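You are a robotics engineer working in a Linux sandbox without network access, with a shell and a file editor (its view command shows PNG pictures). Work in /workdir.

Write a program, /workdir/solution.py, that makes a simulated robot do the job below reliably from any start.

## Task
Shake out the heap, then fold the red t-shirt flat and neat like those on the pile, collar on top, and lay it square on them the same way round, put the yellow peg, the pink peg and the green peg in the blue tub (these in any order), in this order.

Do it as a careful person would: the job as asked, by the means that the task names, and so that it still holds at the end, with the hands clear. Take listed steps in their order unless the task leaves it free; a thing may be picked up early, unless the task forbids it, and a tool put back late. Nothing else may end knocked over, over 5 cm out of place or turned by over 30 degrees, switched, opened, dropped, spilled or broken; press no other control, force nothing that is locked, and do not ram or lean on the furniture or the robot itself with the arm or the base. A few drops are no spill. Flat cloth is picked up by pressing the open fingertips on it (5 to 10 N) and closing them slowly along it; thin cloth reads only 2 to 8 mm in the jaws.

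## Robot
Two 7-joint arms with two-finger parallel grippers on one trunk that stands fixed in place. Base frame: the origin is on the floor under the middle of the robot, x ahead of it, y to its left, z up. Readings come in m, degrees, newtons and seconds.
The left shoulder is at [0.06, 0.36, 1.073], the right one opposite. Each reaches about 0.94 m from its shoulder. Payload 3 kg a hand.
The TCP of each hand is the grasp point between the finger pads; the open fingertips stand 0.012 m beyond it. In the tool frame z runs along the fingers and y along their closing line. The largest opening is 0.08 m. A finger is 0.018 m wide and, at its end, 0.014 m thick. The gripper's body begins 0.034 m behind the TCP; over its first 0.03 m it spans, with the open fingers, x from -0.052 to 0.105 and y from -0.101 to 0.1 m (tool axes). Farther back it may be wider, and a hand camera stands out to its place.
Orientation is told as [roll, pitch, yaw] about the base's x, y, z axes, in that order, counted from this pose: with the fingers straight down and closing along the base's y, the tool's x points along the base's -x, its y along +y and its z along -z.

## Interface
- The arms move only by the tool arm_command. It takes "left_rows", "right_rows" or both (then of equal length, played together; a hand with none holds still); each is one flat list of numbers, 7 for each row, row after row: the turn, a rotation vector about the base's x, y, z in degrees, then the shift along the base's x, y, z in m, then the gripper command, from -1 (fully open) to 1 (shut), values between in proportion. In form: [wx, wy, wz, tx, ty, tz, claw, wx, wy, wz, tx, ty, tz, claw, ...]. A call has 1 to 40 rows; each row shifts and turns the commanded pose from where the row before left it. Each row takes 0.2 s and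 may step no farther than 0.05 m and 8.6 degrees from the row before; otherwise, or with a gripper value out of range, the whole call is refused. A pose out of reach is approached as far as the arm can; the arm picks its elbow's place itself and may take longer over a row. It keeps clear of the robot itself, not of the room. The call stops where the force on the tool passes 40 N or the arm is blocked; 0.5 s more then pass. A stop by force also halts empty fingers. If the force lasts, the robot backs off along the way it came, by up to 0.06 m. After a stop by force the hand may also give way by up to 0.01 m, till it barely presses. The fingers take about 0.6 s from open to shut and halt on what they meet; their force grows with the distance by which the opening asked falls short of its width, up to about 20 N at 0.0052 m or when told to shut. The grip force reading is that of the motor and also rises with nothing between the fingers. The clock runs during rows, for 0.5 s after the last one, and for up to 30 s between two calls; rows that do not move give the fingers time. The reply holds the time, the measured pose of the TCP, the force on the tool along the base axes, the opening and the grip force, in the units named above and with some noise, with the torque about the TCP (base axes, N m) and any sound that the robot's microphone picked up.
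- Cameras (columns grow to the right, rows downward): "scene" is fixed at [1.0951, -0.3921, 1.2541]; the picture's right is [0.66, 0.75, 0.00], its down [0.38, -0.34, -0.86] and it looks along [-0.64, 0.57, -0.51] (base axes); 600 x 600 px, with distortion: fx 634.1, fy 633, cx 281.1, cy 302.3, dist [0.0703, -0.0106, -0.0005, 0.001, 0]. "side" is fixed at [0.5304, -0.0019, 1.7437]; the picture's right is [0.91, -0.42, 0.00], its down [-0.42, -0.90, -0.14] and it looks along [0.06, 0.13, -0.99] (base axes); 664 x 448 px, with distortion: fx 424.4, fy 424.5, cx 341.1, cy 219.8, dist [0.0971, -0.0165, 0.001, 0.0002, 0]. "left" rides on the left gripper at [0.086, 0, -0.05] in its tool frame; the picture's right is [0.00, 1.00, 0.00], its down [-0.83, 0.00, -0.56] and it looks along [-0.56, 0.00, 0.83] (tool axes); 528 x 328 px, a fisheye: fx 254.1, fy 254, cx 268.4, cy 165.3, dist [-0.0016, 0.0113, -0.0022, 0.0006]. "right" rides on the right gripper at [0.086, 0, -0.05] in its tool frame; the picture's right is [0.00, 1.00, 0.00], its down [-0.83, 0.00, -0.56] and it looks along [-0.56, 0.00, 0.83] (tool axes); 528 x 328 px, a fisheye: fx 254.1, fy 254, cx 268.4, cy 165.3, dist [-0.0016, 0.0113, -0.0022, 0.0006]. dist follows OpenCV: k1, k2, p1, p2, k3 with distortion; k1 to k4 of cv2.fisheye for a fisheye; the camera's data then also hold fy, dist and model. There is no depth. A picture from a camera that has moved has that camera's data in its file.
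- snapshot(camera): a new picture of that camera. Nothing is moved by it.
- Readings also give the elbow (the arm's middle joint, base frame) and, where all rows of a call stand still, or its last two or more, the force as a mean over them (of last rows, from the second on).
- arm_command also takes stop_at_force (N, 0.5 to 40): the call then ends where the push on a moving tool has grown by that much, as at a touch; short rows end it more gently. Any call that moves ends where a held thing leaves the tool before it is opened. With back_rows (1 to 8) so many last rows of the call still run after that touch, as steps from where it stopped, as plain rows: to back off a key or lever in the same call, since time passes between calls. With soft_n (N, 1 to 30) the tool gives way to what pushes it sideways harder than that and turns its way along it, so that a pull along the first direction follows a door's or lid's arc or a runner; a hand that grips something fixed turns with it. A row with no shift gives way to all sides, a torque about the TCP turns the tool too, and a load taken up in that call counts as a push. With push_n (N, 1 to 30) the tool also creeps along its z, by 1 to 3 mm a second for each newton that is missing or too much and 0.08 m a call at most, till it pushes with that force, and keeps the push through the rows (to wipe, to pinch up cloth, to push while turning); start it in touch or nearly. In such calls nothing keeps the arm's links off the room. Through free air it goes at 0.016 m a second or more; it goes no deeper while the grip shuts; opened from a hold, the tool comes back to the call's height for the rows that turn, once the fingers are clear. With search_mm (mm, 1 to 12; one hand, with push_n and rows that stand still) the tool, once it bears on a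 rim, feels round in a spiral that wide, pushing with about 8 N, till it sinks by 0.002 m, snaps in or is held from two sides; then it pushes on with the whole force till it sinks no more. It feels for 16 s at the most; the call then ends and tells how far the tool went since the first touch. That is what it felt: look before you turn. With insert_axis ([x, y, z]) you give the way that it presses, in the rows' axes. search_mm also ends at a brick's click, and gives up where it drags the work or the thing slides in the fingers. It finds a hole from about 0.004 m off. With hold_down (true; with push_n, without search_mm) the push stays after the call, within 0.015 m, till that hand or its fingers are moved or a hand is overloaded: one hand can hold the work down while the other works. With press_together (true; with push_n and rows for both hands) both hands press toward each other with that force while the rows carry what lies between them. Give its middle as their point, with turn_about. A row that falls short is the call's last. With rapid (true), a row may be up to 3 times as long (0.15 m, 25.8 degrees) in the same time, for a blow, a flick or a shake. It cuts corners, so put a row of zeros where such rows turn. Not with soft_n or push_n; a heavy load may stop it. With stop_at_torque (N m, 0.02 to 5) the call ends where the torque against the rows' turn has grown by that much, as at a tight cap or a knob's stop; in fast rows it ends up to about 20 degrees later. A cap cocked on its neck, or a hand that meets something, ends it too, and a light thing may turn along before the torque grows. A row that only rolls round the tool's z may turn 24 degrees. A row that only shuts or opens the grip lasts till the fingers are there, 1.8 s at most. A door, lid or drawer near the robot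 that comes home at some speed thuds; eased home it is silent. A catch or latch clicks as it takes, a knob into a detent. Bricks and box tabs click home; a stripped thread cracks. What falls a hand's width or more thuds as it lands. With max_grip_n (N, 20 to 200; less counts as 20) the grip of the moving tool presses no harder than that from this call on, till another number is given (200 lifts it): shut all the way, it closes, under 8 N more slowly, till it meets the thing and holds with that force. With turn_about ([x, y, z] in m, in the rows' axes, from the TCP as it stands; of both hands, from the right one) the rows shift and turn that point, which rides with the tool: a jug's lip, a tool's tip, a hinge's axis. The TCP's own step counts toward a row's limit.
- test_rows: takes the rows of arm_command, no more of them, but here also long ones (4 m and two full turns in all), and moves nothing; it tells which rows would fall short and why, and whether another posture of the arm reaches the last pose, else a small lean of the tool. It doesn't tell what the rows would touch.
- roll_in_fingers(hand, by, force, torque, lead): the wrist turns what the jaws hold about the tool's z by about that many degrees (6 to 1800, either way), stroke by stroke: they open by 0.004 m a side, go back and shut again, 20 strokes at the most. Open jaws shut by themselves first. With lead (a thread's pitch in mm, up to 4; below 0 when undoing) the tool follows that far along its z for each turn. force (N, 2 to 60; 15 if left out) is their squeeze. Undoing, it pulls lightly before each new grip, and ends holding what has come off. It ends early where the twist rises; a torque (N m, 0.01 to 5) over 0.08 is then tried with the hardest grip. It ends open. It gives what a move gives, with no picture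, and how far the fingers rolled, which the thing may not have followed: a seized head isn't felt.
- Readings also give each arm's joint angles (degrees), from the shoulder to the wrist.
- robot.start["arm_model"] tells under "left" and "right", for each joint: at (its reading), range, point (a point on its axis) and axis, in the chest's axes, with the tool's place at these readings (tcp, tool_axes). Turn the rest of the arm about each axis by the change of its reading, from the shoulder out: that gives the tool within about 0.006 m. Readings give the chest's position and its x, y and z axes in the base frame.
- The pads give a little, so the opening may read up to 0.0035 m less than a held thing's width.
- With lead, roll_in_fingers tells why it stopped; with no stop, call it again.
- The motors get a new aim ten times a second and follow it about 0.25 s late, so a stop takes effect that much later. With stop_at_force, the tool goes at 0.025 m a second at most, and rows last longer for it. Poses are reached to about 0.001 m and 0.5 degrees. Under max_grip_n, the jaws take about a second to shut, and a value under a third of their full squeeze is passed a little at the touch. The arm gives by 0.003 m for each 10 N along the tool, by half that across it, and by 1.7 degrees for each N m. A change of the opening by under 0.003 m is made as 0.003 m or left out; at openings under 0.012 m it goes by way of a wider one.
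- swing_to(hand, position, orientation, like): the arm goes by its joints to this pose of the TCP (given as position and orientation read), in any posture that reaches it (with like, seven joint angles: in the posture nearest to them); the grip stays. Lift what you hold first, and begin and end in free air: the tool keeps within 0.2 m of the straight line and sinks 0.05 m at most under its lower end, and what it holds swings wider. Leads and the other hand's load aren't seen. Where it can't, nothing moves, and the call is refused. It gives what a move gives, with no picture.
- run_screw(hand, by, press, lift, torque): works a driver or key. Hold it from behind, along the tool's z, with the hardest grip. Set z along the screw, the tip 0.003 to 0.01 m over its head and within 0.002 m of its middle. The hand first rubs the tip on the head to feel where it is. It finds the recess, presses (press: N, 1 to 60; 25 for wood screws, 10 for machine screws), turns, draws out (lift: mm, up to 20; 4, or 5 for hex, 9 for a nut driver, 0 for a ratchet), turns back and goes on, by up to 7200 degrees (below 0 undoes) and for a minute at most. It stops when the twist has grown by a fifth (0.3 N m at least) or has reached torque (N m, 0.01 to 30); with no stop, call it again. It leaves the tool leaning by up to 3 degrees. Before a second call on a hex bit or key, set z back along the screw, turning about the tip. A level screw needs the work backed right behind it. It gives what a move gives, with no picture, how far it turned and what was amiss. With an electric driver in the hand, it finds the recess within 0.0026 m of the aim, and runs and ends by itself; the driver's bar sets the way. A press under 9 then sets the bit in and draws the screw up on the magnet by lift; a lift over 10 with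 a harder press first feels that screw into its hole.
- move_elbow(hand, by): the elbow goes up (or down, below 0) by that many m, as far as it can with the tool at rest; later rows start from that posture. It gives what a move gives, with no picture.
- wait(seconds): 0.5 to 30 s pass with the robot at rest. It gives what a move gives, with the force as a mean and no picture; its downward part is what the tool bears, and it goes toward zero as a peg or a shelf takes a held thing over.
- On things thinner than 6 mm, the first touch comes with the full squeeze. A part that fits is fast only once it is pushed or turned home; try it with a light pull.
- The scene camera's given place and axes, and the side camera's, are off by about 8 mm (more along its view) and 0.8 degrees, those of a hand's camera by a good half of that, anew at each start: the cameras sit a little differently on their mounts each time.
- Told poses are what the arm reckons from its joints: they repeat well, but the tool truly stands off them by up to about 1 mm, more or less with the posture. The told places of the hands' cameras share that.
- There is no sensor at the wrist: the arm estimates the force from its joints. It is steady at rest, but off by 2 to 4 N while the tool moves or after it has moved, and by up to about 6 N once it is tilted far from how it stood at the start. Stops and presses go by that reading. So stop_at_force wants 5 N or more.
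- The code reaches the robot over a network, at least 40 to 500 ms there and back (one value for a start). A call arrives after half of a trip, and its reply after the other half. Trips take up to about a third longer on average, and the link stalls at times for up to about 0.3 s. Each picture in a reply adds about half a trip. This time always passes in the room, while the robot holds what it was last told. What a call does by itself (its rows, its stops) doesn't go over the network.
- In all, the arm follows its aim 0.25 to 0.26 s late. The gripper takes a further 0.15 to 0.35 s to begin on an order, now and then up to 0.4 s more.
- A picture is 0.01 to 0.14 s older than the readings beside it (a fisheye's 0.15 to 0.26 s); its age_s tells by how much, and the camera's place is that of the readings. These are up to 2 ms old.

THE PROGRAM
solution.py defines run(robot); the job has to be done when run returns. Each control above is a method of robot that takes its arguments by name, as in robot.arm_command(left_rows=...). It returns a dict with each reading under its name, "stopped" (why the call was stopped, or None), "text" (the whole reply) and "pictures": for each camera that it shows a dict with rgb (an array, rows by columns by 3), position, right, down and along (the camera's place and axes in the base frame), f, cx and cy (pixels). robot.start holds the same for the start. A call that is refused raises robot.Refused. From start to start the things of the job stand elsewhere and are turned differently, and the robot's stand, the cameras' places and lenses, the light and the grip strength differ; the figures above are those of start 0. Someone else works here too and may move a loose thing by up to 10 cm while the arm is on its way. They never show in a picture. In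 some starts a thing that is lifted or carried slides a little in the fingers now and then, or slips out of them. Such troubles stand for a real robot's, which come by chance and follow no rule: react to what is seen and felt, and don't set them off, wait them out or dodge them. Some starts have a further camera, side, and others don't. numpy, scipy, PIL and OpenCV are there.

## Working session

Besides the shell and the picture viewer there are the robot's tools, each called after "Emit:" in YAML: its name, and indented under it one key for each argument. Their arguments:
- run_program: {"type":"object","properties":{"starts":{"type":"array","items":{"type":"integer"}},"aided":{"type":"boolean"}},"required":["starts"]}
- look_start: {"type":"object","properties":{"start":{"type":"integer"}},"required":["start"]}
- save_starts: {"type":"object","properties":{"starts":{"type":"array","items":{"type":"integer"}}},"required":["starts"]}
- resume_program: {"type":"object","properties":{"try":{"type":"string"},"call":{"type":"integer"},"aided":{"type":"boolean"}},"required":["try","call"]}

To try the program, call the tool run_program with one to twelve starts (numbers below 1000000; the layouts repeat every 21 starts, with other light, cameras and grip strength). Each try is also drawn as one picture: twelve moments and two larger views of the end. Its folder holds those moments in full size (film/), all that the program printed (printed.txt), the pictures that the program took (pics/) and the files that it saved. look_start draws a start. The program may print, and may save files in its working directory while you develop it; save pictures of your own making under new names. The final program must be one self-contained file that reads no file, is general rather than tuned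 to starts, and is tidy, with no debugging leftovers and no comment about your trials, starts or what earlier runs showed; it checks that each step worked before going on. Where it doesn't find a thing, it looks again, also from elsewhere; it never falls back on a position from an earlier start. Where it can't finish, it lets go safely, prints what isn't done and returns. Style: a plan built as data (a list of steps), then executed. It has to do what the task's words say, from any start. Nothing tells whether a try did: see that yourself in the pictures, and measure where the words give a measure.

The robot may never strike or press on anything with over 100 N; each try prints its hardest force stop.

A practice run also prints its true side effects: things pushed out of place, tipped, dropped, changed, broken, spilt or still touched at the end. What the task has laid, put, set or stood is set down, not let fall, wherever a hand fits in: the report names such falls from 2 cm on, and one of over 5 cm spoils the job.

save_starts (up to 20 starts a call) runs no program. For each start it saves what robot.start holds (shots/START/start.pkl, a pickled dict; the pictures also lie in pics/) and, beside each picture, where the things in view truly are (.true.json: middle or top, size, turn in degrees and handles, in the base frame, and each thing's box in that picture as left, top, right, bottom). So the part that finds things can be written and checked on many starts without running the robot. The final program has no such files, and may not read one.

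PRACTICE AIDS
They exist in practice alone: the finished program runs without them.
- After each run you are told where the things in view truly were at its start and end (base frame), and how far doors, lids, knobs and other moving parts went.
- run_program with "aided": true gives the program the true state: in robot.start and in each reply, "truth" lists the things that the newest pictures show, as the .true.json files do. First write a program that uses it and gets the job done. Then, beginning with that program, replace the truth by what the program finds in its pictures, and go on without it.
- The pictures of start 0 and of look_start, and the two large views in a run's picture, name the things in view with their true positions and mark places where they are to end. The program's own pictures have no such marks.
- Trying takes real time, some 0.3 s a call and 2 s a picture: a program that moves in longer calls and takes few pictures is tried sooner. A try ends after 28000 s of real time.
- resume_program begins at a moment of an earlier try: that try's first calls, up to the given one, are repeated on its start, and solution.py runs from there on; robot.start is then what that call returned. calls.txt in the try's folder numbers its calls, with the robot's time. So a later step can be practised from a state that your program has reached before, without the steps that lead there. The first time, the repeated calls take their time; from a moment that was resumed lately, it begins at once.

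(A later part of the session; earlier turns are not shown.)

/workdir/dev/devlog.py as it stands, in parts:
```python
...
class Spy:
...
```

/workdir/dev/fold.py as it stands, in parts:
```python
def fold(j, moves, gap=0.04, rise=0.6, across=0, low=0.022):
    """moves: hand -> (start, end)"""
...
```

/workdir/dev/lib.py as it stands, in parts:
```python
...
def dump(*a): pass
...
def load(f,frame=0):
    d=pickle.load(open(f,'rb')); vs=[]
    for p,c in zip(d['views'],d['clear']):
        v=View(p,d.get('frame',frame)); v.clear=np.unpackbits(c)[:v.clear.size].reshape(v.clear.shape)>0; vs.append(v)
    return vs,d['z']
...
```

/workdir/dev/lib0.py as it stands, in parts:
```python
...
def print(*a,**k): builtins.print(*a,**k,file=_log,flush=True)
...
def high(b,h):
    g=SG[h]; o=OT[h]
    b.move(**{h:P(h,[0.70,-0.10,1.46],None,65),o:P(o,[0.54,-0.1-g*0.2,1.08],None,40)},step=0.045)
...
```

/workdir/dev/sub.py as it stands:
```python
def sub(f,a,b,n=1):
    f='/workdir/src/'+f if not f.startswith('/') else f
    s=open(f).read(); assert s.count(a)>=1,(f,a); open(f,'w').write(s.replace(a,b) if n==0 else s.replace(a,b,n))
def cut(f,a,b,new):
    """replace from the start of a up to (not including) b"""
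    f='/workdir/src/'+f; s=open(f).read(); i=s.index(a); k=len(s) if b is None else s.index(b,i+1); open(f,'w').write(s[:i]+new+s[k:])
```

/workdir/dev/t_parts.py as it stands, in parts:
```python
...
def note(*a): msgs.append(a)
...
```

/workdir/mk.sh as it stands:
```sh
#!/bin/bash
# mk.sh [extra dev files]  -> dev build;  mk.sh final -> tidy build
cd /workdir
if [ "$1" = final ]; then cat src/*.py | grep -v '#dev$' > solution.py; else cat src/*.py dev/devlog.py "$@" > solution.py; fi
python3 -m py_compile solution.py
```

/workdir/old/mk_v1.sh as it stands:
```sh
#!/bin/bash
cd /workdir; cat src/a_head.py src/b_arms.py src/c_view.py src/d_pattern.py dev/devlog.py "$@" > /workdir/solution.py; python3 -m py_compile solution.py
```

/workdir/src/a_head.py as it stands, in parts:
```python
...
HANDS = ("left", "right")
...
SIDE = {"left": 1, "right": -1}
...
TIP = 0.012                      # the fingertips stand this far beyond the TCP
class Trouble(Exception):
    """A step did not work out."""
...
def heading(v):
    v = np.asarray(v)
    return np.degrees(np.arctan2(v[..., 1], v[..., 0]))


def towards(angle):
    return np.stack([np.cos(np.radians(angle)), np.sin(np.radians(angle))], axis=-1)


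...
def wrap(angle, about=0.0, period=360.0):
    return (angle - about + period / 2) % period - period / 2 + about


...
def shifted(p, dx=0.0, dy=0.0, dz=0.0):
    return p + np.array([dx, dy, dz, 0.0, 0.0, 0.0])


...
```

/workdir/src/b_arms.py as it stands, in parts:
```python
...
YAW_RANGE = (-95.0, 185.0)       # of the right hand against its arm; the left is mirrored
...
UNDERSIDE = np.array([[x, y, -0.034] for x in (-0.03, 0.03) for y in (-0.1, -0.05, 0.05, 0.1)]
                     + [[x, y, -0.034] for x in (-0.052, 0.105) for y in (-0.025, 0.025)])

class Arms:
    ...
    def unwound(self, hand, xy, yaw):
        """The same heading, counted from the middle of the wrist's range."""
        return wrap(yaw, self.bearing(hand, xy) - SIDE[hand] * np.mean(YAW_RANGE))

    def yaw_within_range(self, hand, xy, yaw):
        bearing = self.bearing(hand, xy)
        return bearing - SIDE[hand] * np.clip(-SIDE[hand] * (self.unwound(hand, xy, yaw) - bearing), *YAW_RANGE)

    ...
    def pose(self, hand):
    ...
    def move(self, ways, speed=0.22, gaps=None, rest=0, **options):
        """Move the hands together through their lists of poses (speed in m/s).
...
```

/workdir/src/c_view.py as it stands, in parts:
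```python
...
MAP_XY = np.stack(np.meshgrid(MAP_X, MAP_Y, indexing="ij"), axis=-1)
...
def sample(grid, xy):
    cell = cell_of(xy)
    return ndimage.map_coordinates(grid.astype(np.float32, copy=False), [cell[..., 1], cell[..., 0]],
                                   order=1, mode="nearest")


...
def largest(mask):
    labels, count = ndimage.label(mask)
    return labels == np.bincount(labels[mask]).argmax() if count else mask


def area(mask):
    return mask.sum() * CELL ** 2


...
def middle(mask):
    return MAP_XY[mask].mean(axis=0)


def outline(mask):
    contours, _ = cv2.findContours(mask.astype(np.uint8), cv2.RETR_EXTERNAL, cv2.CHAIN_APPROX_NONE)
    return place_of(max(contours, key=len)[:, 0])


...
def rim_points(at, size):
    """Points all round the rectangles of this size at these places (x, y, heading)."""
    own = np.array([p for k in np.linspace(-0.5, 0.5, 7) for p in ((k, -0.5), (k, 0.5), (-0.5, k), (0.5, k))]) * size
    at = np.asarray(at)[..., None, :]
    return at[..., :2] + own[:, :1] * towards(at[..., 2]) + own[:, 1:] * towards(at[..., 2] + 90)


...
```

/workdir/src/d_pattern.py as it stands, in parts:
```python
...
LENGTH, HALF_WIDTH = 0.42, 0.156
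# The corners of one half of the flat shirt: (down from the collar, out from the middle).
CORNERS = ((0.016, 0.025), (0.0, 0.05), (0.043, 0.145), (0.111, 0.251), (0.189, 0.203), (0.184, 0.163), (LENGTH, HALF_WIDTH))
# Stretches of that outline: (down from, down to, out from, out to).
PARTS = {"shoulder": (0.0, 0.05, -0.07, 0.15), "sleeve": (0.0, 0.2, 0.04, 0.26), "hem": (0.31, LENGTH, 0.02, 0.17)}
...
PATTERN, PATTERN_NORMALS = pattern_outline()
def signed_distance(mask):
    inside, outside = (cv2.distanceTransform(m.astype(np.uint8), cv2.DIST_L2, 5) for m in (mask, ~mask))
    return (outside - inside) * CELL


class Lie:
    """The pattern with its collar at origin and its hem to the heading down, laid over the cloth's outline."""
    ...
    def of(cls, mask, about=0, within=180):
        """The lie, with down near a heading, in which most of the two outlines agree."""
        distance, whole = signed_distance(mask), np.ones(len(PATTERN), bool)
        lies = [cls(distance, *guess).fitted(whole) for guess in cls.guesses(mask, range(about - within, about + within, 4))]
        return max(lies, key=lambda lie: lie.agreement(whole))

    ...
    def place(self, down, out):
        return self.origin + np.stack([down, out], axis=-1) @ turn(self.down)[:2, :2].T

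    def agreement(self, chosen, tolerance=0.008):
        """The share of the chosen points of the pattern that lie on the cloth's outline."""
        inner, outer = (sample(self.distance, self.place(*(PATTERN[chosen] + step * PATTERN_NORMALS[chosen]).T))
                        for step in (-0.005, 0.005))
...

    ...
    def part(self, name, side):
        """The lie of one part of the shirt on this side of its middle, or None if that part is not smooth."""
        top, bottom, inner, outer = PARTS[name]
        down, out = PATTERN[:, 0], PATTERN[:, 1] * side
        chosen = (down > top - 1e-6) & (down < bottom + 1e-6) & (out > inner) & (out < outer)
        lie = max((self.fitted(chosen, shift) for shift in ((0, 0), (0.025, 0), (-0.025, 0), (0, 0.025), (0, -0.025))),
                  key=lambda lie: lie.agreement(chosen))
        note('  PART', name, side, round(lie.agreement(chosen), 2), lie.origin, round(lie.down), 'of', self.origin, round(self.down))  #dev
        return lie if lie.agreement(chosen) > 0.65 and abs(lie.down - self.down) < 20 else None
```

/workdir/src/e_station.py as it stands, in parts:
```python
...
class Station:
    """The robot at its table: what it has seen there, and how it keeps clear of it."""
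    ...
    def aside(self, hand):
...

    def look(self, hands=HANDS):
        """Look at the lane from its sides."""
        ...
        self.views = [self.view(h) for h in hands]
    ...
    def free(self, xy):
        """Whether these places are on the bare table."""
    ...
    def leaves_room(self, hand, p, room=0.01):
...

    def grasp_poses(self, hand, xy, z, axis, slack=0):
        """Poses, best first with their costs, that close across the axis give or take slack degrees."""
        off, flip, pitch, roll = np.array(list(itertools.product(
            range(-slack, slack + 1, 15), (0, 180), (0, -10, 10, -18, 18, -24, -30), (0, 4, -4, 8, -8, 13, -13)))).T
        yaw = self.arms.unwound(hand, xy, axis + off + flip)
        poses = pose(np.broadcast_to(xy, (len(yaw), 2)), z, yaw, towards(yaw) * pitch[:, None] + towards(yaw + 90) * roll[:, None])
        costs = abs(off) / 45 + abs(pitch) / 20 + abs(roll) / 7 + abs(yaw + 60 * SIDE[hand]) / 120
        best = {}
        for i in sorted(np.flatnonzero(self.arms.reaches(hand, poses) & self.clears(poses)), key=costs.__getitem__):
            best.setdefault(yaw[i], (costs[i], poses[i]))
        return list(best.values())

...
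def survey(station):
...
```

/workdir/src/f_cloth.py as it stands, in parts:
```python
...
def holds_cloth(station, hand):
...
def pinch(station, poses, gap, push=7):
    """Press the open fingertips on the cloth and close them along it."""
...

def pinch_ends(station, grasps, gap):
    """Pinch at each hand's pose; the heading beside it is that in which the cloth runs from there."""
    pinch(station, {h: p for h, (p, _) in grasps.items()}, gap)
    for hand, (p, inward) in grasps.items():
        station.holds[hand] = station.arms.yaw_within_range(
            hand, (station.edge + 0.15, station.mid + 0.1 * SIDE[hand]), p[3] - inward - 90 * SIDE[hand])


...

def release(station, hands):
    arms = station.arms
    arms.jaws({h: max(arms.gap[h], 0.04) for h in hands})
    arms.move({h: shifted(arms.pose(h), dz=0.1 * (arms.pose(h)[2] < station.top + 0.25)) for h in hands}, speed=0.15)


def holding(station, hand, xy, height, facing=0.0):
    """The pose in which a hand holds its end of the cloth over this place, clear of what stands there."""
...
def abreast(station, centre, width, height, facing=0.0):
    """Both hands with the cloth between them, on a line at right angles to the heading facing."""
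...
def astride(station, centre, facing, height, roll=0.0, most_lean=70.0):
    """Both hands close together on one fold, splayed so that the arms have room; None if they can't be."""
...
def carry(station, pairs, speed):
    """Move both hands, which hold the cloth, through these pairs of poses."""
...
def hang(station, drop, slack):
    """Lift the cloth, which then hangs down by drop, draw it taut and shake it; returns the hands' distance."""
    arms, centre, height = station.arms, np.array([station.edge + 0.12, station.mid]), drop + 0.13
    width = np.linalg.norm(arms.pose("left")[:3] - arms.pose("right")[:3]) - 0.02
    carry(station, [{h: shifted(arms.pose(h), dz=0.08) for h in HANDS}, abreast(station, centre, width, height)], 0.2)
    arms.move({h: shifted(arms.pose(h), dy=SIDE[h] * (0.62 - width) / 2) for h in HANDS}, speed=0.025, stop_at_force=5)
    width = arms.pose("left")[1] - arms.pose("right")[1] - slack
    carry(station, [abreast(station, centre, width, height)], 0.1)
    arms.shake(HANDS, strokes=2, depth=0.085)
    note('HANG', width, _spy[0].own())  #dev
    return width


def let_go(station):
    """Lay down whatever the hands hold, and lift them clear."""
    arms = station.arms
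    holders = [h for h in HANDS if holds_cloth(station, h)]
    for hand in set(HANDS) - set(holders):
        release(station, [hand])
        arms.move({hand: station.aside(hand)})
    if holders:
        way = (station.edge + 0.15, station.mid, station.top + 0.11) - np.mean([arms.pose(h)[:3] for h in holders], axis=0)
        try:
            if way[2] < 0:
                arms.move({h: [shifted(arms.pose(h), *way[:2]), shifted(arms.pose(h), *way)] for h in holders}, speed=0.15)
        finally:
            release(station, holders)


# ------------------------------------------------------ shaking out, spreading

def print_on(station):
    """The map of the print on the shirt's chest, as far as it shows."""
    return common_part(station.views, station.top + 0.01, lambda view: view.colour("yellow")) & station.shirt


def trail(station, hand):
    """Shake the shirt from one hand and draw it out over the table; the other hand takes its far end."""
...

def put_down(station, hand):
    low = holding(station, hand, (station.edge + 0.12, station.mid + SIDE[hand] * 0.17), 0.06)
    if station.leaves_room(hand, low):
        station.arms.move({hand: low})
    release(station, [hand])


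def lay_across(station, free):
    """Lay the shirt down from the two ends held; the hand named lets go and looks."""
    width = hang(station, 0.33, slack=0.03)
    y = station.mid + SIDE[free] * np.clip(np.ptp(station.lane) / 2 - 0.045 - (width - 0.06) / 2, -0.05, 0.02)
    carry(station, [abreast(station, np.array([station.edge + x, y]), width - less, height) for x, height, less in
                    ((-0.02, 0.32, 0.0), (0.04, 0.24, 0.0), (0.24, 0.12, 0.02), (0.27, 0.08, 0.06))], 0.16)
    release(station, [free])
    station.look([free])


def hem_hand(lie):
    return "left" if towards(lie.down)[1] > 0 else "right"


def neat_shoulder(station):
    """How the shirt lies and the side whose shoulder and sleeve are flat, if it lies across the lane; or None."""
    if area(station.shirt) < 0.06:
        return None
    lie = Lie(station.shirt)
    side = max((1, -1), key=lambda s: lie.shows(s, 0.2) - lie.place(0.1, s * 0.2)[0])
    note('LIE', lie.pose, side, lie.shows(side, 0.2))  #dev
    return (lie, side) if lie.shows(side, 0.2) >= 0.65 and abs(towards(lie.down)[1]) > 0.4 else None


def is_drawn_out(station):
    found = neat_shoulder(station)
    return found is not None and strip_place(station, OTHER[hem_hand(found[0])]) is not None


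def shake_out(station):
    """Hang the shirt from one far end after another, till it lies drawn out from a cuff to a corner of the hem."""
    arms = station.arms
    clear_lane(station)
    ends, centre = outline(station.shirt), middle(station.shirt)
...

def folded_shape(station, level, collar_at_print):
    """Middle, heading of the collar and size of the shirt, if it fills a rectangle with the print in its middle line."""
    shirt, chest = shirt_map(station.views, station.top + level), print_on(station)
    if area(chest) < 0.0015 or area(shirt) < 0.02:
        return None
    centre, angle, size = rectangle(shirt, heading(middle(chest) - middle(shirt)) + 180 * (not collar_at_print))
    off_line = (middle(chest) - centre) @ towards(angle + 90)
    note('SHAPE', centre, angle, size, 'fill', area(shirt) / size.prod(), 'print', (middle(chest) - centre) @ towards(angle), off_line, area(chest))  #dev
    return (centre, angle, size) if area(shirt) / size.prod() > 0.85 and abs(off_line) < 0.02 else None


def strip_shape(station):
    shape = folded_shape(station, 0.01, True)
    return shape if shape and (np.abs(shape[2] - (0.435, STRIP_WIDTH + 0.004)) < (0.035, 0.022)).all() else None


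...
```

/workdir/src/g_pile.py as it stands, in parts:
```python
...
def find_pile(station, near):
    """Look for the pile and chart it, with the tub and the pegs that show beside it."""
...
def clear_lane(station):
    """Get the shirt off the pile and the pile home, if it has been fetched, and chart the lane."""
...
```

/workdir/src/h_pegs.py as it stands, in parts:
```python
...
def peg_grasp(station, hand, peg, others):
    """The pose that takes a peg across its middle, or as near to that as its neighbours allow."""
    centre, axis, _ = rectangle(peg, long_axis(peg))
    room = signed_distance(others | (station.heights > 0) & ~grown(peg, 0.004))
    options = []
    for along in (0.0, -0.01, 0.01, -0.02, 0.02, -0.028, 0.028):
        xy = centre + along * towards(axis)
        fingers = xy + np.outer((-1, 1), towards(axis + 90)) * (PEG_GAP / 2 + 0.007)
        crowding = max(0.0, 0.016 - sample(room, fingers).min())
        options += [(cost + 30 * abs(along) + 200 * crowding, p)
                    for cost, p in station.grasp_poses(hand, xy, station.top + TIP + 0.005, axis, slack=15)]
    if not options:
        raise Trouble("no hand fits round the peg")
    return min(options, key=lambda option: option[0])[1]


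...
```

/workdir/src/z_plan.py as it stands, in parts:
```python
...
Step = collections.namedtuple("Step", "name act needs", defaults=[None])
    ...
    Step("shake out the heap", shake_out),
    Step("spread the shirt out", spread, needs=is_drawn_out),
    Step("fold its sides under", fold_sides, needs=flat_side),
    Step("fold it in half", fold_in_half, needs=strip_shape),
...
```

View /workdir/dev/m.jpg

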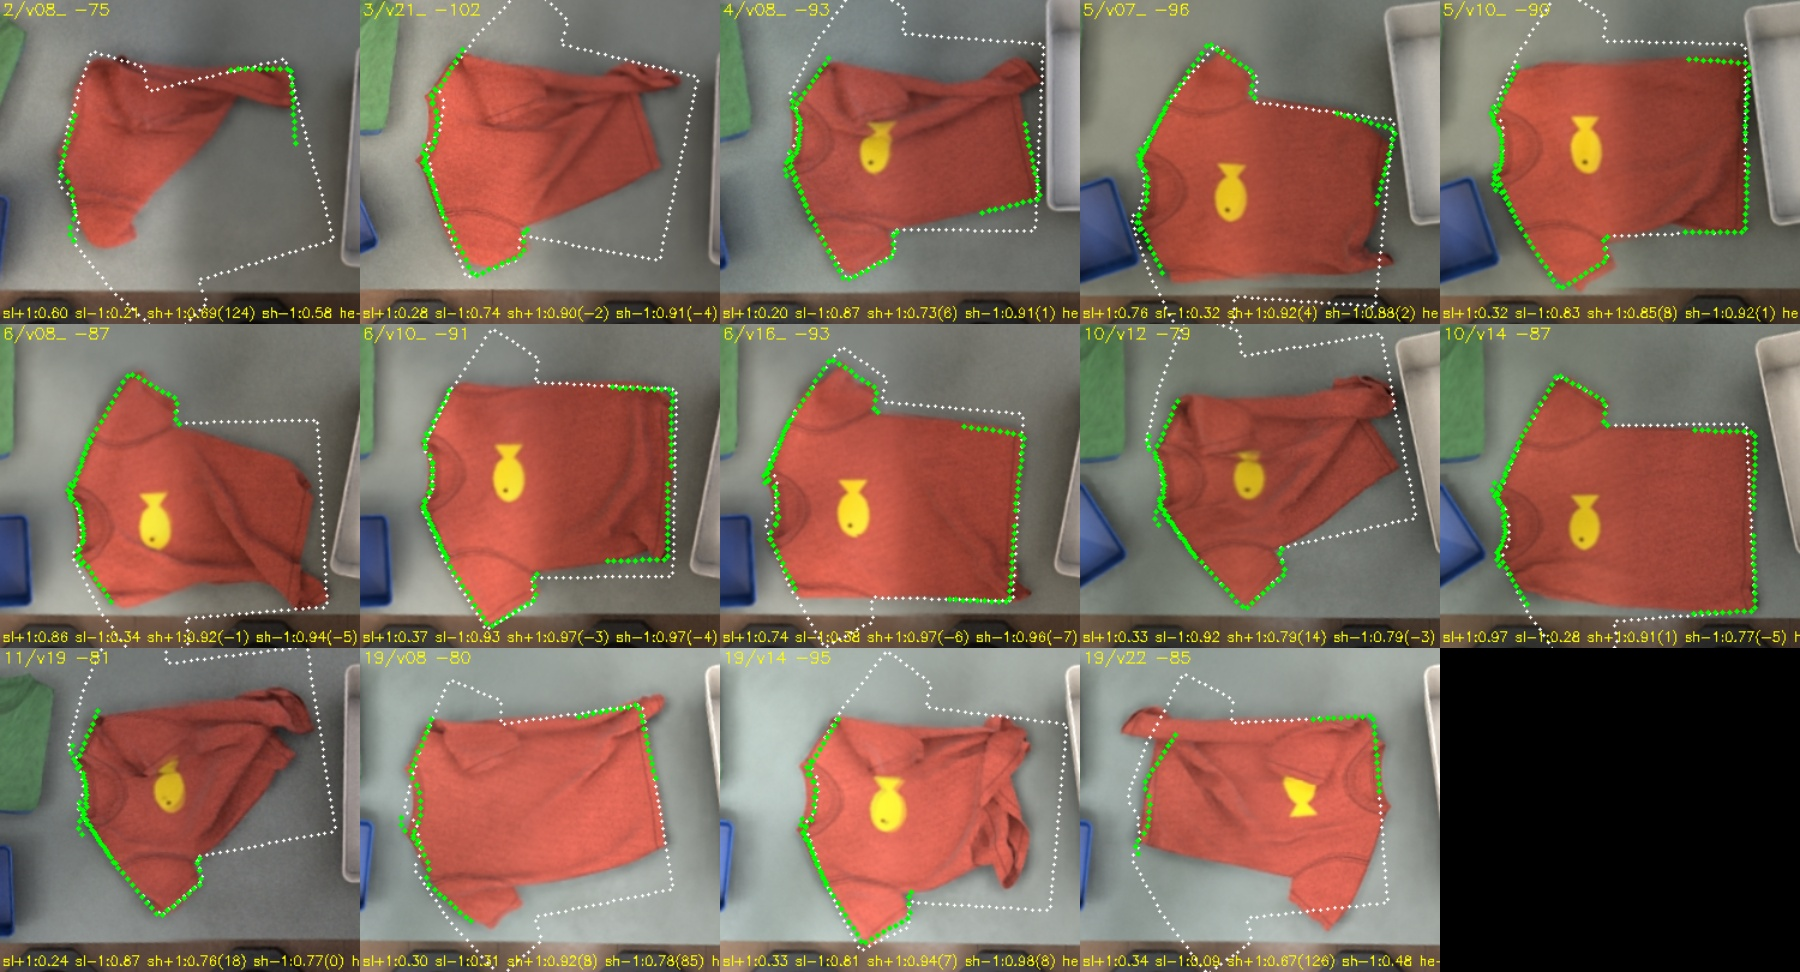

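```bash
cd /workdir && cat > /tmp/ed.py <<'EOF'
exec(open('/workdir/dev/sub.py').read())
sub('b_arms.py','''        return bearing - SIDE[hand] * np.clip(-SIDE[hand] * (self.unwound(hand, xy, yaw) - bearing), *YAW_RANGE)''',
'''        return bearing - SIDE[hand] * np.clip(-SIDE[hand] * (yaw - bearing), *YAW_RANGE)''')
sub('b_arms.py','for x in (-0.052, 0.105) for y','for x in (-0.052, 0.068, 0.105) for y')
sub('d_pattern.py','lie.agreement(chosen) > 0.65','lie.agreement(chosen) > 0.68')
sub('d_pattern.py','''# The corners of one half of the flat shirt: (down from the collar, out from the middle).
CORNERS = ((0.016, 0.025), (0.0, 0.05), (0.043, 0.145), (0.111, 0.251), (0.189, 0.203), (0.184, 0.163), (LENGTH, HALF_WIDTH))''',
'''# The corners of one half of the flat shirt: (down from the collar, out from the middle).
CUFF, HEM = (0.111, 0.251), (LENGTH, HALF_WIDTH)
CORNERS = ((0.016, 0.025), (0.0, 0.05), (0.043, 0.145), CUFF, (0.189, 0.203), (0.184, 0.163), HEM)''')
sub('e_station.py','''    def grasp_poses(self, hand, xy, z, axis, slack=0):
        """Poses, best first with their costs, that close across the axis give or take slack degrees."""
        off, flip, pitch, roll = np.array(list(itertools.product(
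            range(-slack, slack + 1, 15), (0, 180), (0, -10, 10, -18, 18, -24, -30), (0, 4, -4, 8, -8, 13, -13)))).T''',
'''    def grasp_poses(self, hand, xy, z, axis, slack, most_roll):
        """Poses, best first with their costs, that close across the axis give or take slack degrees."""
        off, flip, pitch, roll = np.array(list(itertools.product(
            range(-slack, slack + 1, 15), (0, 180), (0, -10, 10, -18, 18, -24), range(-most_roll, most_roll + 1, 4)))).T''')
sub('e_station.py','''abs(pitch) / 20 + abs(roll) / 7 +''','''abs(pitch) / 20 + (roll / 5) ** 2 +''')
sub('h_pegs.py','axis, slack=15)]','axis, 15, 12)]')
cut('f_cloth.py','def pinch_ends(','def release(','''def pinch_ends(station, grasps, gap, push=7):
    """Pinch at each hand's pose; the heading beside it is that in which the cloth runs from there."""
    pinch(station, {h: p for h, (p, _) in grasps.items()}, gap, push)
    station.holds.update({h: p[3] + wrap(-inward - 90 * SIDE[h]) for h, (p, inward) in grasps.items()})


def cloth_grasps(station, hand, xy, axis, gap, slack):
    """Costs and poses, best first, that pinch across the axis with both fingertips on the bare table's cloth."""
    return [(cost, p) for cost, p in station.grasp_poses(hand, xy, station.top + TIP, axis, slack, 8)
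            if station.free(xy + np.outer((-1, 1), towards(p[3] + 90)) * gap / 2).all()]


def take(station, hand, score, gap=0.06, inward=None):
    """Pinch the shirt at the end that scores highest of those that the hand can get at."""
    usable = largest(station.shirt & station.free(MAP_XY))
    ends = outline(usable) if usable.any() else []
    while len(ends):
        end = ends[score(ends).argmax()]
        into = heading(middle(usable & (np.linalg.norm(MAP_XY - end, axis=2) < 0.05)) - end)
        runs = into if inward is None else inward
        for _, p in cloth_grasps(station, hand, end + 0.022 * towards(into), runs, gap, 90):
            if station.leaves_room(hand, p):
                note('TAKE', hand, p, runs, end)  #dev
                return pinch_ends(station, {hand: (p, runs)}, gap)
        ends = ends[np.linalg.norm(ends - end, axis=1) > 0.02]
    raise Trouble(f"the {hand} hand can't get at the shirt")


def nearness(place):
    return lambda ends: -np.linalg.norm(ends - place, axis=1)


''')
sub('f_cloth.py','''    width = np.linalg.norm(arms.pose("left")[:3] - arms.pose("right")[:3]) - 0.02
''','''    width = max(np.linalg.norm(arms.pose("left")[:3] - arms.pose("right")[:3]) - 0.02, 0.26)
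''')
cut('f_cloth.py','''    for hand in set(HANDS) - set(holders):''','# ------------------------------------------------------ shaking','''    for hand in set(HANDS) - set(holders):
        with contextlib.suppress(Trouble):
            release(station, [hand])
            arms.move({hand: station.aside(hand)})
    if holders:
        way = (station.edge + 0.15, station.mid, station.top + 0.11) - np.mean([arms.pose(h)[:3] for h in holders], axis=0)
        with contextlib.suppress(Trouble):
            if way[2] < 0:
                arms.move({h: [shifted(arms.pose(h), *way[:2]), shifted(arms.pose(h), *way)] for h in holders}, speed=0.15)
        release(station, holders)


''')
cut('f_cloth.py','def put_down(','def folded_shape(','''def put_down(station, hand):
    low = holding(station, hand, (station.edge + 0.12, station.mid + SIDE[hand] * 0.17), 0.06)
    if station.leaves_room(hand, low):
        station.arms.move({hand: low})
    release(station, [hand])


def lay_across(station):
    """Lay the shirt down from the two ends held; the right hand lets go and looks."""
    width = hang(station, 0.33, slack=0.03)
    y = station.mid - np.clip(np.ptp(station.lane) / 2 - 0.045 - (width - 0.06) / 2, -0.05, 0.02)
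    carry(station, [abreast(station, np.array([station.edge + x, y]), width - less, height, SLANT) for x, height, less in
                    ((0.02, 0.32, 0.0), (0.08, 0.24, 0.0), (0.28, 0.12, 0.02), (0.31, 0.08, 0.06))], 0.16)
    release(station, ["right"])
    station.look(["right"])


def open_hem(station):
    """The lie of the hem's left corner, if the shirt lies open from its cuffs and the left hand has one; or None."""
    if area(station.shirt) < 0.07 or not holds_cloth(station, "left"):
        return None
    lie = Lie.of(station.shirt, 180 + SLANT, 32)
    return lie.part("hem", 1) and lie.part("hem", -1)


def shake_out(station):
    """Hang the shirt from one far end after another, till it hangs open from both cuffs."""
    clear_lane(station)
    centre = middle(station.shirt)
    station.arms.move({"left": station.aside("left")})
    take(station, "right", lambda ends: -nearness(centre)(ends) - 2 * np.maximum(ends[:, 0] - station.edge - 0.26, 0))
    trail(station, "right")
    put_down(station, "right")
    trail(station, "left")
    for _ in range(6):
        lay_across(station)
        if open_hem(station):
            return
        if area(station.shirt) < 0.01:
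            raise Trouble("the shirt is not to be seen")
        # Hung from a cuff and the hem, it lays its other sleeve towards the robot.
        lie = Lie.of(station.shirt, 0, 64)
        side = 1 if lie.down > 0 else -1
        sleeve = lie.part("sleeve", side)
        if sleeve is None:
            take(station, "right", lambda ends: -ends[:, 0])
            release(station, ["left"])
            trail(station, "right")
        elif side < 0:
            take(station, "right", nearness(sleeve.place(CUFF[0], -CUFF[1])))
        else:
            release(station, ["left"])
            take(station, "left", nearness(sleeve.place(*CUFF)))
            take(station, "right", lambda ends: -ends[:, 1])
    raise Trouble("the shirt does not hang open")


def lay_flat(station, drop, start, end, facing=0.0):
    """Hang the shirt from one side, collar left, and lay it down as the hands go from start to end behind the edge."""
    width = hang(station, drop, slack=0.012)
    onward = np.sign(end - start)
    room = signed_distance(station.heights > 0)

    def roominess(y):
        lie = Lie(None, (station.edge + end - onward * 0.12, y), -90)
        collar, hem = sample(room, lie.place((0.035, LENGTH - 0.018), (-onward * STRIP_WIDTH / 2,) * 2))
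        return min(collar, hem - 0.015, sample(room, lie.place(*PATTERN.T)).min() + 0.04, 0.055) + 0.05 * y

    y = max(station.mid + np.arange(0.15, 0.3, 0.005), key=roominess) - (LENGTH - 0.016) + width / 2
    note('LAY', y, width, station.lane)  #dev
    way = [(start, drop + 0.06), *np.linspace((start, drop - 0.01), (end - onward * 0.05, 0.08), 3), (end, 0.03)]
    carry(station, [abreast(station, np.array([station.edge + x, y]), width, height, facing) for x, height in way], 0.16)
    release(station, HANDS)
    station.look()


def spread(station):
    """Hang the shirt from the cuff and the hem of one side, and lay it across the lane."""
    hem = open_hem(station)
    take(station, "right", nearness(hem.place(LENGTH + 0.03, -HALF_WIDTH - 0.03)), 0.04, hem.down + 190)
    lay_flat(station, 0.44, 0.4, 0.015, SLANT)


def smooth_sides(station):
    """Side, lie of the shoulder and of the hem (or None) for each smooth sleeve, if the collar is to the left."""
    if area(station.shirt) < 0.06:
        return []
    lie = Lie.of(station.shirt, -90, 28)
    sleeves = {side: lie.part("sleeve", side) for side in (1, -1)}
    return [(side, lie.part("shoulder", side) or sleeve, lie.part("hem", side))
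            for side, sleeve in sleeves.items() if sleeve and abs(sleeve.down + 90) < 35]


def face_up(station):
    """Hang the shirt from the shoulder and the hem of a smooth side, till it lies ready to fold."""
    for _ in range(2):
        sides = smooth_sides(station)
        if not sides or fold_line(station):
            return
        side, shoulder, hem = max(sides, key=lambda s: s[2] is not None)
        towards_robot = (area(print_on(station)) > 0.0003) == (side < 0)
        poses = cloth_grasps(station, "left", shoulder.place(0.058, 0.136 * side), shoulder.down, 0.04, 45)
        if not poses:
            raise Trouble("the left hand can't get at the shoulder")
        take(station, "right", nearness((hem or shoulder).place(LENGTH + 0.1, (HALF_WIDTH + 0.1) * side)), 0.04, shoulder.down + 180)
        pinch_ends(station, {"left": (poses[0][1], shoulder.down)}, 0.04)
        lay_flat(station, 0.39, *((0.39, 0.05) if towards_robot else (0.005, 0.345)))


# ------------------------------------------------------------------- folding

PRINT_DOWN = 0.15                # the print's middle, under the collar
STRIP_WIDTH, STRIP_SKEW = 0.174, 25.0
STRIP_SIZE = np.array([0.435, STRIP_WIDTH + 0.004])
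TOP_HALF = 0.217                 # from the collar to the fold across the chest
# The hands' way as they lay a packet down: how far beyond its middle, and how high.
PACKET_WAY = ((0.125, 0.255), (0.125, 0.22), (0.015, 0.128), (-0.05, 0.06), (-0.08, 0.03))


def fold_line(station):
    """A side and the hands' grasps at the ends of its fold line, if it lies smooth with the chest up; or None."""
    chest = print_on(station)
    for side, shoulder, hem in smooth_sides(station) if area(chest) > 0.002 else ():
        out, grasps = STRIP_WIDTH / 2 * side, {}
        note('FLAT', side, area(chest), middle(chest) - shoulder.place(PRINT_DOWN, 0.0), hem and hem.place(LENGTH, out) - shoulder.place(LENGTH, out))  #dev
        if (hem is None or np.linalg.norm(hem.place(LENGTH, out) - shoulder.place(LENGTH, out)) > 0.06
                or np.linalg.norm(middle(chest) - shoulder.place(PRINT_DOWN, 0.0)) > 0.028):
            continue
        for hand, lie, down, way_in in (("left", shoulder, 0.017, 1), ("right", hem, LENGTH, -1)):
            inward = lie.down + 90 - 90 * way_in
            options = [(cost + 80 * depth, p) for depth in (0.018, 0.028, 0.04)
                       for cost, p in cloth_grasps(station, hand, lie.place(down + way_in * depth, out), inward, 0.045, 15)]
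            if options:
                grasps[hand] = min(options, key=lambda option: option[0])[1], inward
        if len(grasps) == 2:
            return side, grasps
    return None


def strip_place(station):
    """The middle of a skewed strip that lies clear of things, and that both hands can pinch across."""
    room = signed_distance(station.heights > 0)
    places = [np.array([station.edge + x, station.mid + y, 90 - STRIP_SKEW]) for x in (0.17, 0.185) for y in np.arange(-0.05, 0.051, 0.01)]
    for at in sorted(places, key=lambda at: 0.05 * np.hypot(at[0] - station.edge, at[1] - station.mid)
                     - min(sample(room, rim_points(at, STRIP_SIZE)).min(), 0.012)):
        if astride(station, at[:2] + (0.008, 0.0), at[2], TIP + 0.006, most_lean=0):
            return at[:2]
    raise Trouble("there is no place for the folded shirt")


def fold_sides(station):
    """Lift the shirt along one fold line, so that this side falls under, and lay it down over the other."""
    side, grasps = fold_line(station)
    centre, facing = strip_place(station), -STRIP_SKEW
    note('FOLD', side, grasps, centre)  #dev
    pinch_ends(station, grasps, 0.045, push=9)
    width = hang(station, 0.34, slack=0.012)
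    onward = towards(facing) * side
    crease, rest = centre - onward * (STRIP_WIDTH / 2 + 0.002), STRIP_WIDTH - 0.007
    way = ((0.18, 0.42), (0.16, 0.34), (0.0, rest + 0.015), (-0.03, rest + 0.01), (0.01, rest - 0.005),
           (rest / 2 - 0.01, rest / 2 + 0.02), (rest - 0.03, 0.045), (rest - 0.01, 0.03))
    carry(station, [abreast(station, crease + onward * d, width, height, facing) for d, height in way], [0.2] + [0.12] * 7)
    release(station, HANDS)
    station.look()


''')
sub('f_cloth.py','''# ------------------------------------------------------ shaking out, spreading

''','''# ------------------------------------------------------ shaking out, spreading

SLANT = 8                        # the hands' line is turned so far as they lay the shirt by a cuff


''')
sub('f_cloth.py','(np.abs(shape[2] - (0.435, STRIP_WIDTH + 0.004)) < (0.035, 0.022)).all()','(np.abs(shape[2] - STRIP_SIZE) < (0.035, 0.022)).all()')
sub('z_plan.py','''    Step("spread the shirt out", spread, needs=is_drawn_out),
    Step("fold its sides under", fold_sides, needs=flat_side),''','''    Step("spread the shirt out", spread, needs=open_hem),
    Step("smooth it with its chest up", face_up, needs=smooth_sides),
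    Step("fold its sides under", fold_sides, needs=fold_line),''')
EOF
python3 /tmp/ed.py && ./mk.sh && cat dev/t_chart.py && ls runs/030_start0 runs/031_start0 | head -40
```

```text
exec(open('/workdir/dev/lib.py').read())
import sys,json
ims=[]
for f in sorted(glob.glob(sys.argv[1]))[:18]:
    d=pickle.load(open(f,'rb')); st=station_of(f); s=int(f.split('start')[1].split('/')[0])
    st.views=[View(v.picture,0) for v in st.views]; st.top=0.74; st.edge=0.52
    st.shirt=shirt_map(st.views,0.75); st.lane=middle(st.shirt)[1]+np.array([-.3,.3]); st.chart_sides(*st.views)
    im=top(st.views,0.74+0.09)
    for m,h in st.things.values(): cv2.drawContours(im,cv2.findContours(m.astype(np.uint8),cv2.RETR_LIST,cv2.CHAIN_APPROX_NONE)[0],-1,(0,200,255),1)
    T={}
    for j in glob.glob(f'/workdir/shots/{s%21}/pics/*.true.json'): T.update({t['name']:t for t in json.load(open(j))['things']})
    T.update(pickle.load(open(sorted(glob.glob(os.path.dirname(f)+'/v*.pkl'))[-1],'rb'))['truth'])
    for n in ('washing basket','blue tub','folded green t-shirt'):
        if n in T: cv2.polylines(im,[cv2.convexHull(cell_of(rim_points((*T[n]['centre'][:2],T[n]['yaw']),T[n]['size'][:2])).astype(np.int32))],True,(255,0,255),1)
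    im=np.ascontiguousarray(im[80:400,90:700][::-1,::-1]); cv2.putText(im,f'{s} {st.lane}',(2,14),0,0.5,(0,255,255),1); ims.append(im)
sheet(ims,3)
runs/030_start0:
calls.txt
film
film.png
log.txt
pics
printed.txt
solution.py
v01_first.jpg
v01_first.pkl
v02_look.jpg
v02_look.pkl

runs/031_start0:
calls.txt
film
film.png
log.txt
pics
printed.txt
solution.py
v01_first.jpg
v01_first.pkl
v02_look.jpg
v02_look.pkl
v03_look.jpg
v03_look.pkl
v04_look.jpg
v04_look.pkl
v05_look.jpg
v05_look.pkl
v06_look.jpg
v06_look.pkl
v07_look.jpg
v07_look.pkl
v08_look.jpg
v08_look.pkl
v09_look.jpg
v09_look.pkl
v10_look.jpg
```

```bash
cd /workdir && cat dev/t_plan.py | head -50; ls shots | tr '\n' ' '; python3 - <<'EOF'
import json,glob
for s in range(21):
    T={}
    for j in glob.glob(f'/workdir/shots/{s}/pics/*.true.json'): T.update({t['name']:t for t in json.load(open(j))['things']})
    print(s,{k[:9]:([round(x,2) for x in v['centre'][:2]],round(v.get('yaw',0))) for k,v in T.items() if k in('washing basket','blue tub','folded green t-shirt','small red t-shirt') or 'table' in k})
EOF
```

```text
import sys
exec(open('/workdir/dev/lib.py').read())
import json
def setup(n):
    st=station_of(glob.glob(f'runs/030_start{n}/v02*.pkl')[0]); st.edge+=0.007
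    def look(hands=None): st.shirt=shirt_map(st.views,st.top+0.006)
    st.look=look; st.find_lane(); return st
def sim_find(st,near):
    pile=pile_map(st.pile); st.chart('pile',pile,STACK_HEIGHT if st.under_shirt is not None else PILE_HEIGHT); return st.pile
find_pile=sim_find
def note(*a):
    if a[0]=='SERIES': print('      ',*a)
rng=np.random.default_rng(1)
def slide(st,side,hand,poses,goal):
    err=np.r_[rng.normal(0,0.004,2),rng.normal(0,1.5)]
    print('    slide',side,hand,poses[0].round(2),'->',goal); st.pile=goal+err; sim_find(st,None)
def rect_map(c,a,s): return polygon(rim_points(np.r_[c[:2],a],np.array(s[:2])))
for n in map(int,sys.argv[1:]):
    st=setup(n); t0=time.time()
    home=bare_pile_in(st,st.views)
    if home is None:
        m=largest(opened(common_part(st.views,st.top+0.04,lambda v:v.colour('green')),0.02)); c,a,s=rectangle(m,0); home=np.append(c,a)
    print(n,'lane',st.lane,'home',home,'strip L/R',strip_place(st,'left'),strip_place(st,'right'))
    first = max(min(st.lane[1] - 0.125, 0.11) - 0.235, st.lane[0] + 0.115)
    for y in np.arange(first,st.mid+0.01,0.01):
        place=np.array([st.edge+0.138,y])
        if None not in packet_way(st,place,0.0): break
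    print('   packet',round(first,3),place,'%.1fs'%(time.time()-t0))
    st.things.pop('low things'); T=st.truth['blue tub']; st.chart('tub',rect_map(T['centre'],T['yaw'],T['size']),0.05)
    st.chart('pegs',np.any([rect_map(T['centre'],T['yaw'],T['size']) for k,T in st.truth.items() if k.endswith('peg')],axis=0),0.018)
    st.pile=home; st.shirt=rect_map(place,0,[0.226,0.2]); st.look=lambda:None
    try:
        fetch_pile(st); print('   fetched',st.pile,None not in packet_way(st,st.pile[:2],st.pile[2],PILE_HEIGHT),'%.1fs'%(time.time()-t0))
        st.under_shirt=np.zeros(3); sim_find(st,None); return_pile(st); print('   home',st.pile-home,'%.1fs'%(time.time()-t0))
    except Trouble as e: print('   TROUBLE',e)
0 1 10 11 12 13 14 15 16 17 18 19 2 20 21 22 23 24 25 26 27 28 29 3 30 31 32 33 34 35 36 37 38 39 4 5 6 7 8 9 0 {'small red': ([0.77, -0.11], 0), 'blue tub': ([0.64, 0.19], -58)}
1 {'small red': ([0.77, -0.04], 0), 'blue tub': ([0.63, 0.26], -89)}
2 {'small red': ([0.77, -0.11], 0), 'blue tub': ([0.61, 0.22], -97)}
3 {'small red': ([0.77, -0.06], 0), 'blue tub': ([0.64, 0.29], -67), 'folded gr': ([0.89, 0.27], -95)}
4 {'small red': ([0.77, -0.04], 0), 'blue tub': ([0.62, 0.28], -76)}
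5 {'small red': ([0.77, -0.01], 0), 'blue tub': ([0.62, 0.28], -72)}
6 {'small red': ([0.77, -0.11], 0), 'blue tub': ([0.61, 0.21], -86)}
7 {'small red': ([0.77, -0.04], 0), 'blue tub': ([0.64, 0.3], -94)}
8 {'small red': ([0.77, -0.01], 0), 'blue tub': ([0.63, 0.32], -85)}
9 {'small red': ([0.54, -0.55], 0)}
10 {'small red': ([0.77, 0.01], 0), 'blue tub': ([0.64, 0.32], -57)}
11 {'small red': ([0.77, -0.11], 0), 'blue tub': ([0.61, 0.24], -88)}
12 {'small red': ([0.77, -0.11], 0), 'blue tub': ([0.6, 0.23], -87)}
13 {'small red': ([0.77, -0.01], 0), 'blue tub': ([0.61, 0.29], -83)}
14 {'small red': ([0.77, -0.11], 0), 'blue tub': ([0.63, 0.23], -113)}
15 {'small red': ([0.77, 0.06], 0), 'blue tub': ([0.62, 0.33], -85)}
16 {'small red': ([0.54, -0.55], 0), 'blue tub': ([0.66, -0.2], -128)}
17 {'small red': ([0.77, -0.01], 0), 'blue tub': ([0.62, 0.37], -88)}
18 {'small red': ([0.77, -0.11], 0), 'blue tub': ([0.62, 0.19], -75)}
19 {'small red': ([0.77, -0.01], 0), 'blue tub': ([0.65, 0.34], -96)}
20 {'small red': ([0.77, -0.09], 0), 'blue tub': ([0.61, 0.22], -97), 'folded gr': ([0.85, 0.24], -90)}
```

```bash
cd /workdir && cat > dev/sv.py <<'EOF'
def run(robot):
    robot=Spy(robot); st=Station(robot)
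    try:
        survey(st); st.look()
        find_pile(st,(st.edge+0.35,st.lane[1]+0.12))
    except Trouble as e: print('TROUBLE',e); note('SETBACK',e)
    pickle.dump(dict(things=st.things,lane=st.lane,edge=st.edge,top=st.top,frame=st.arms.frame,truth=robot.truth,pile=st.pile),open('chart.pkl','wb'))
EOF
./mk.sh dev/sv.py
```

```text
(no output)
```

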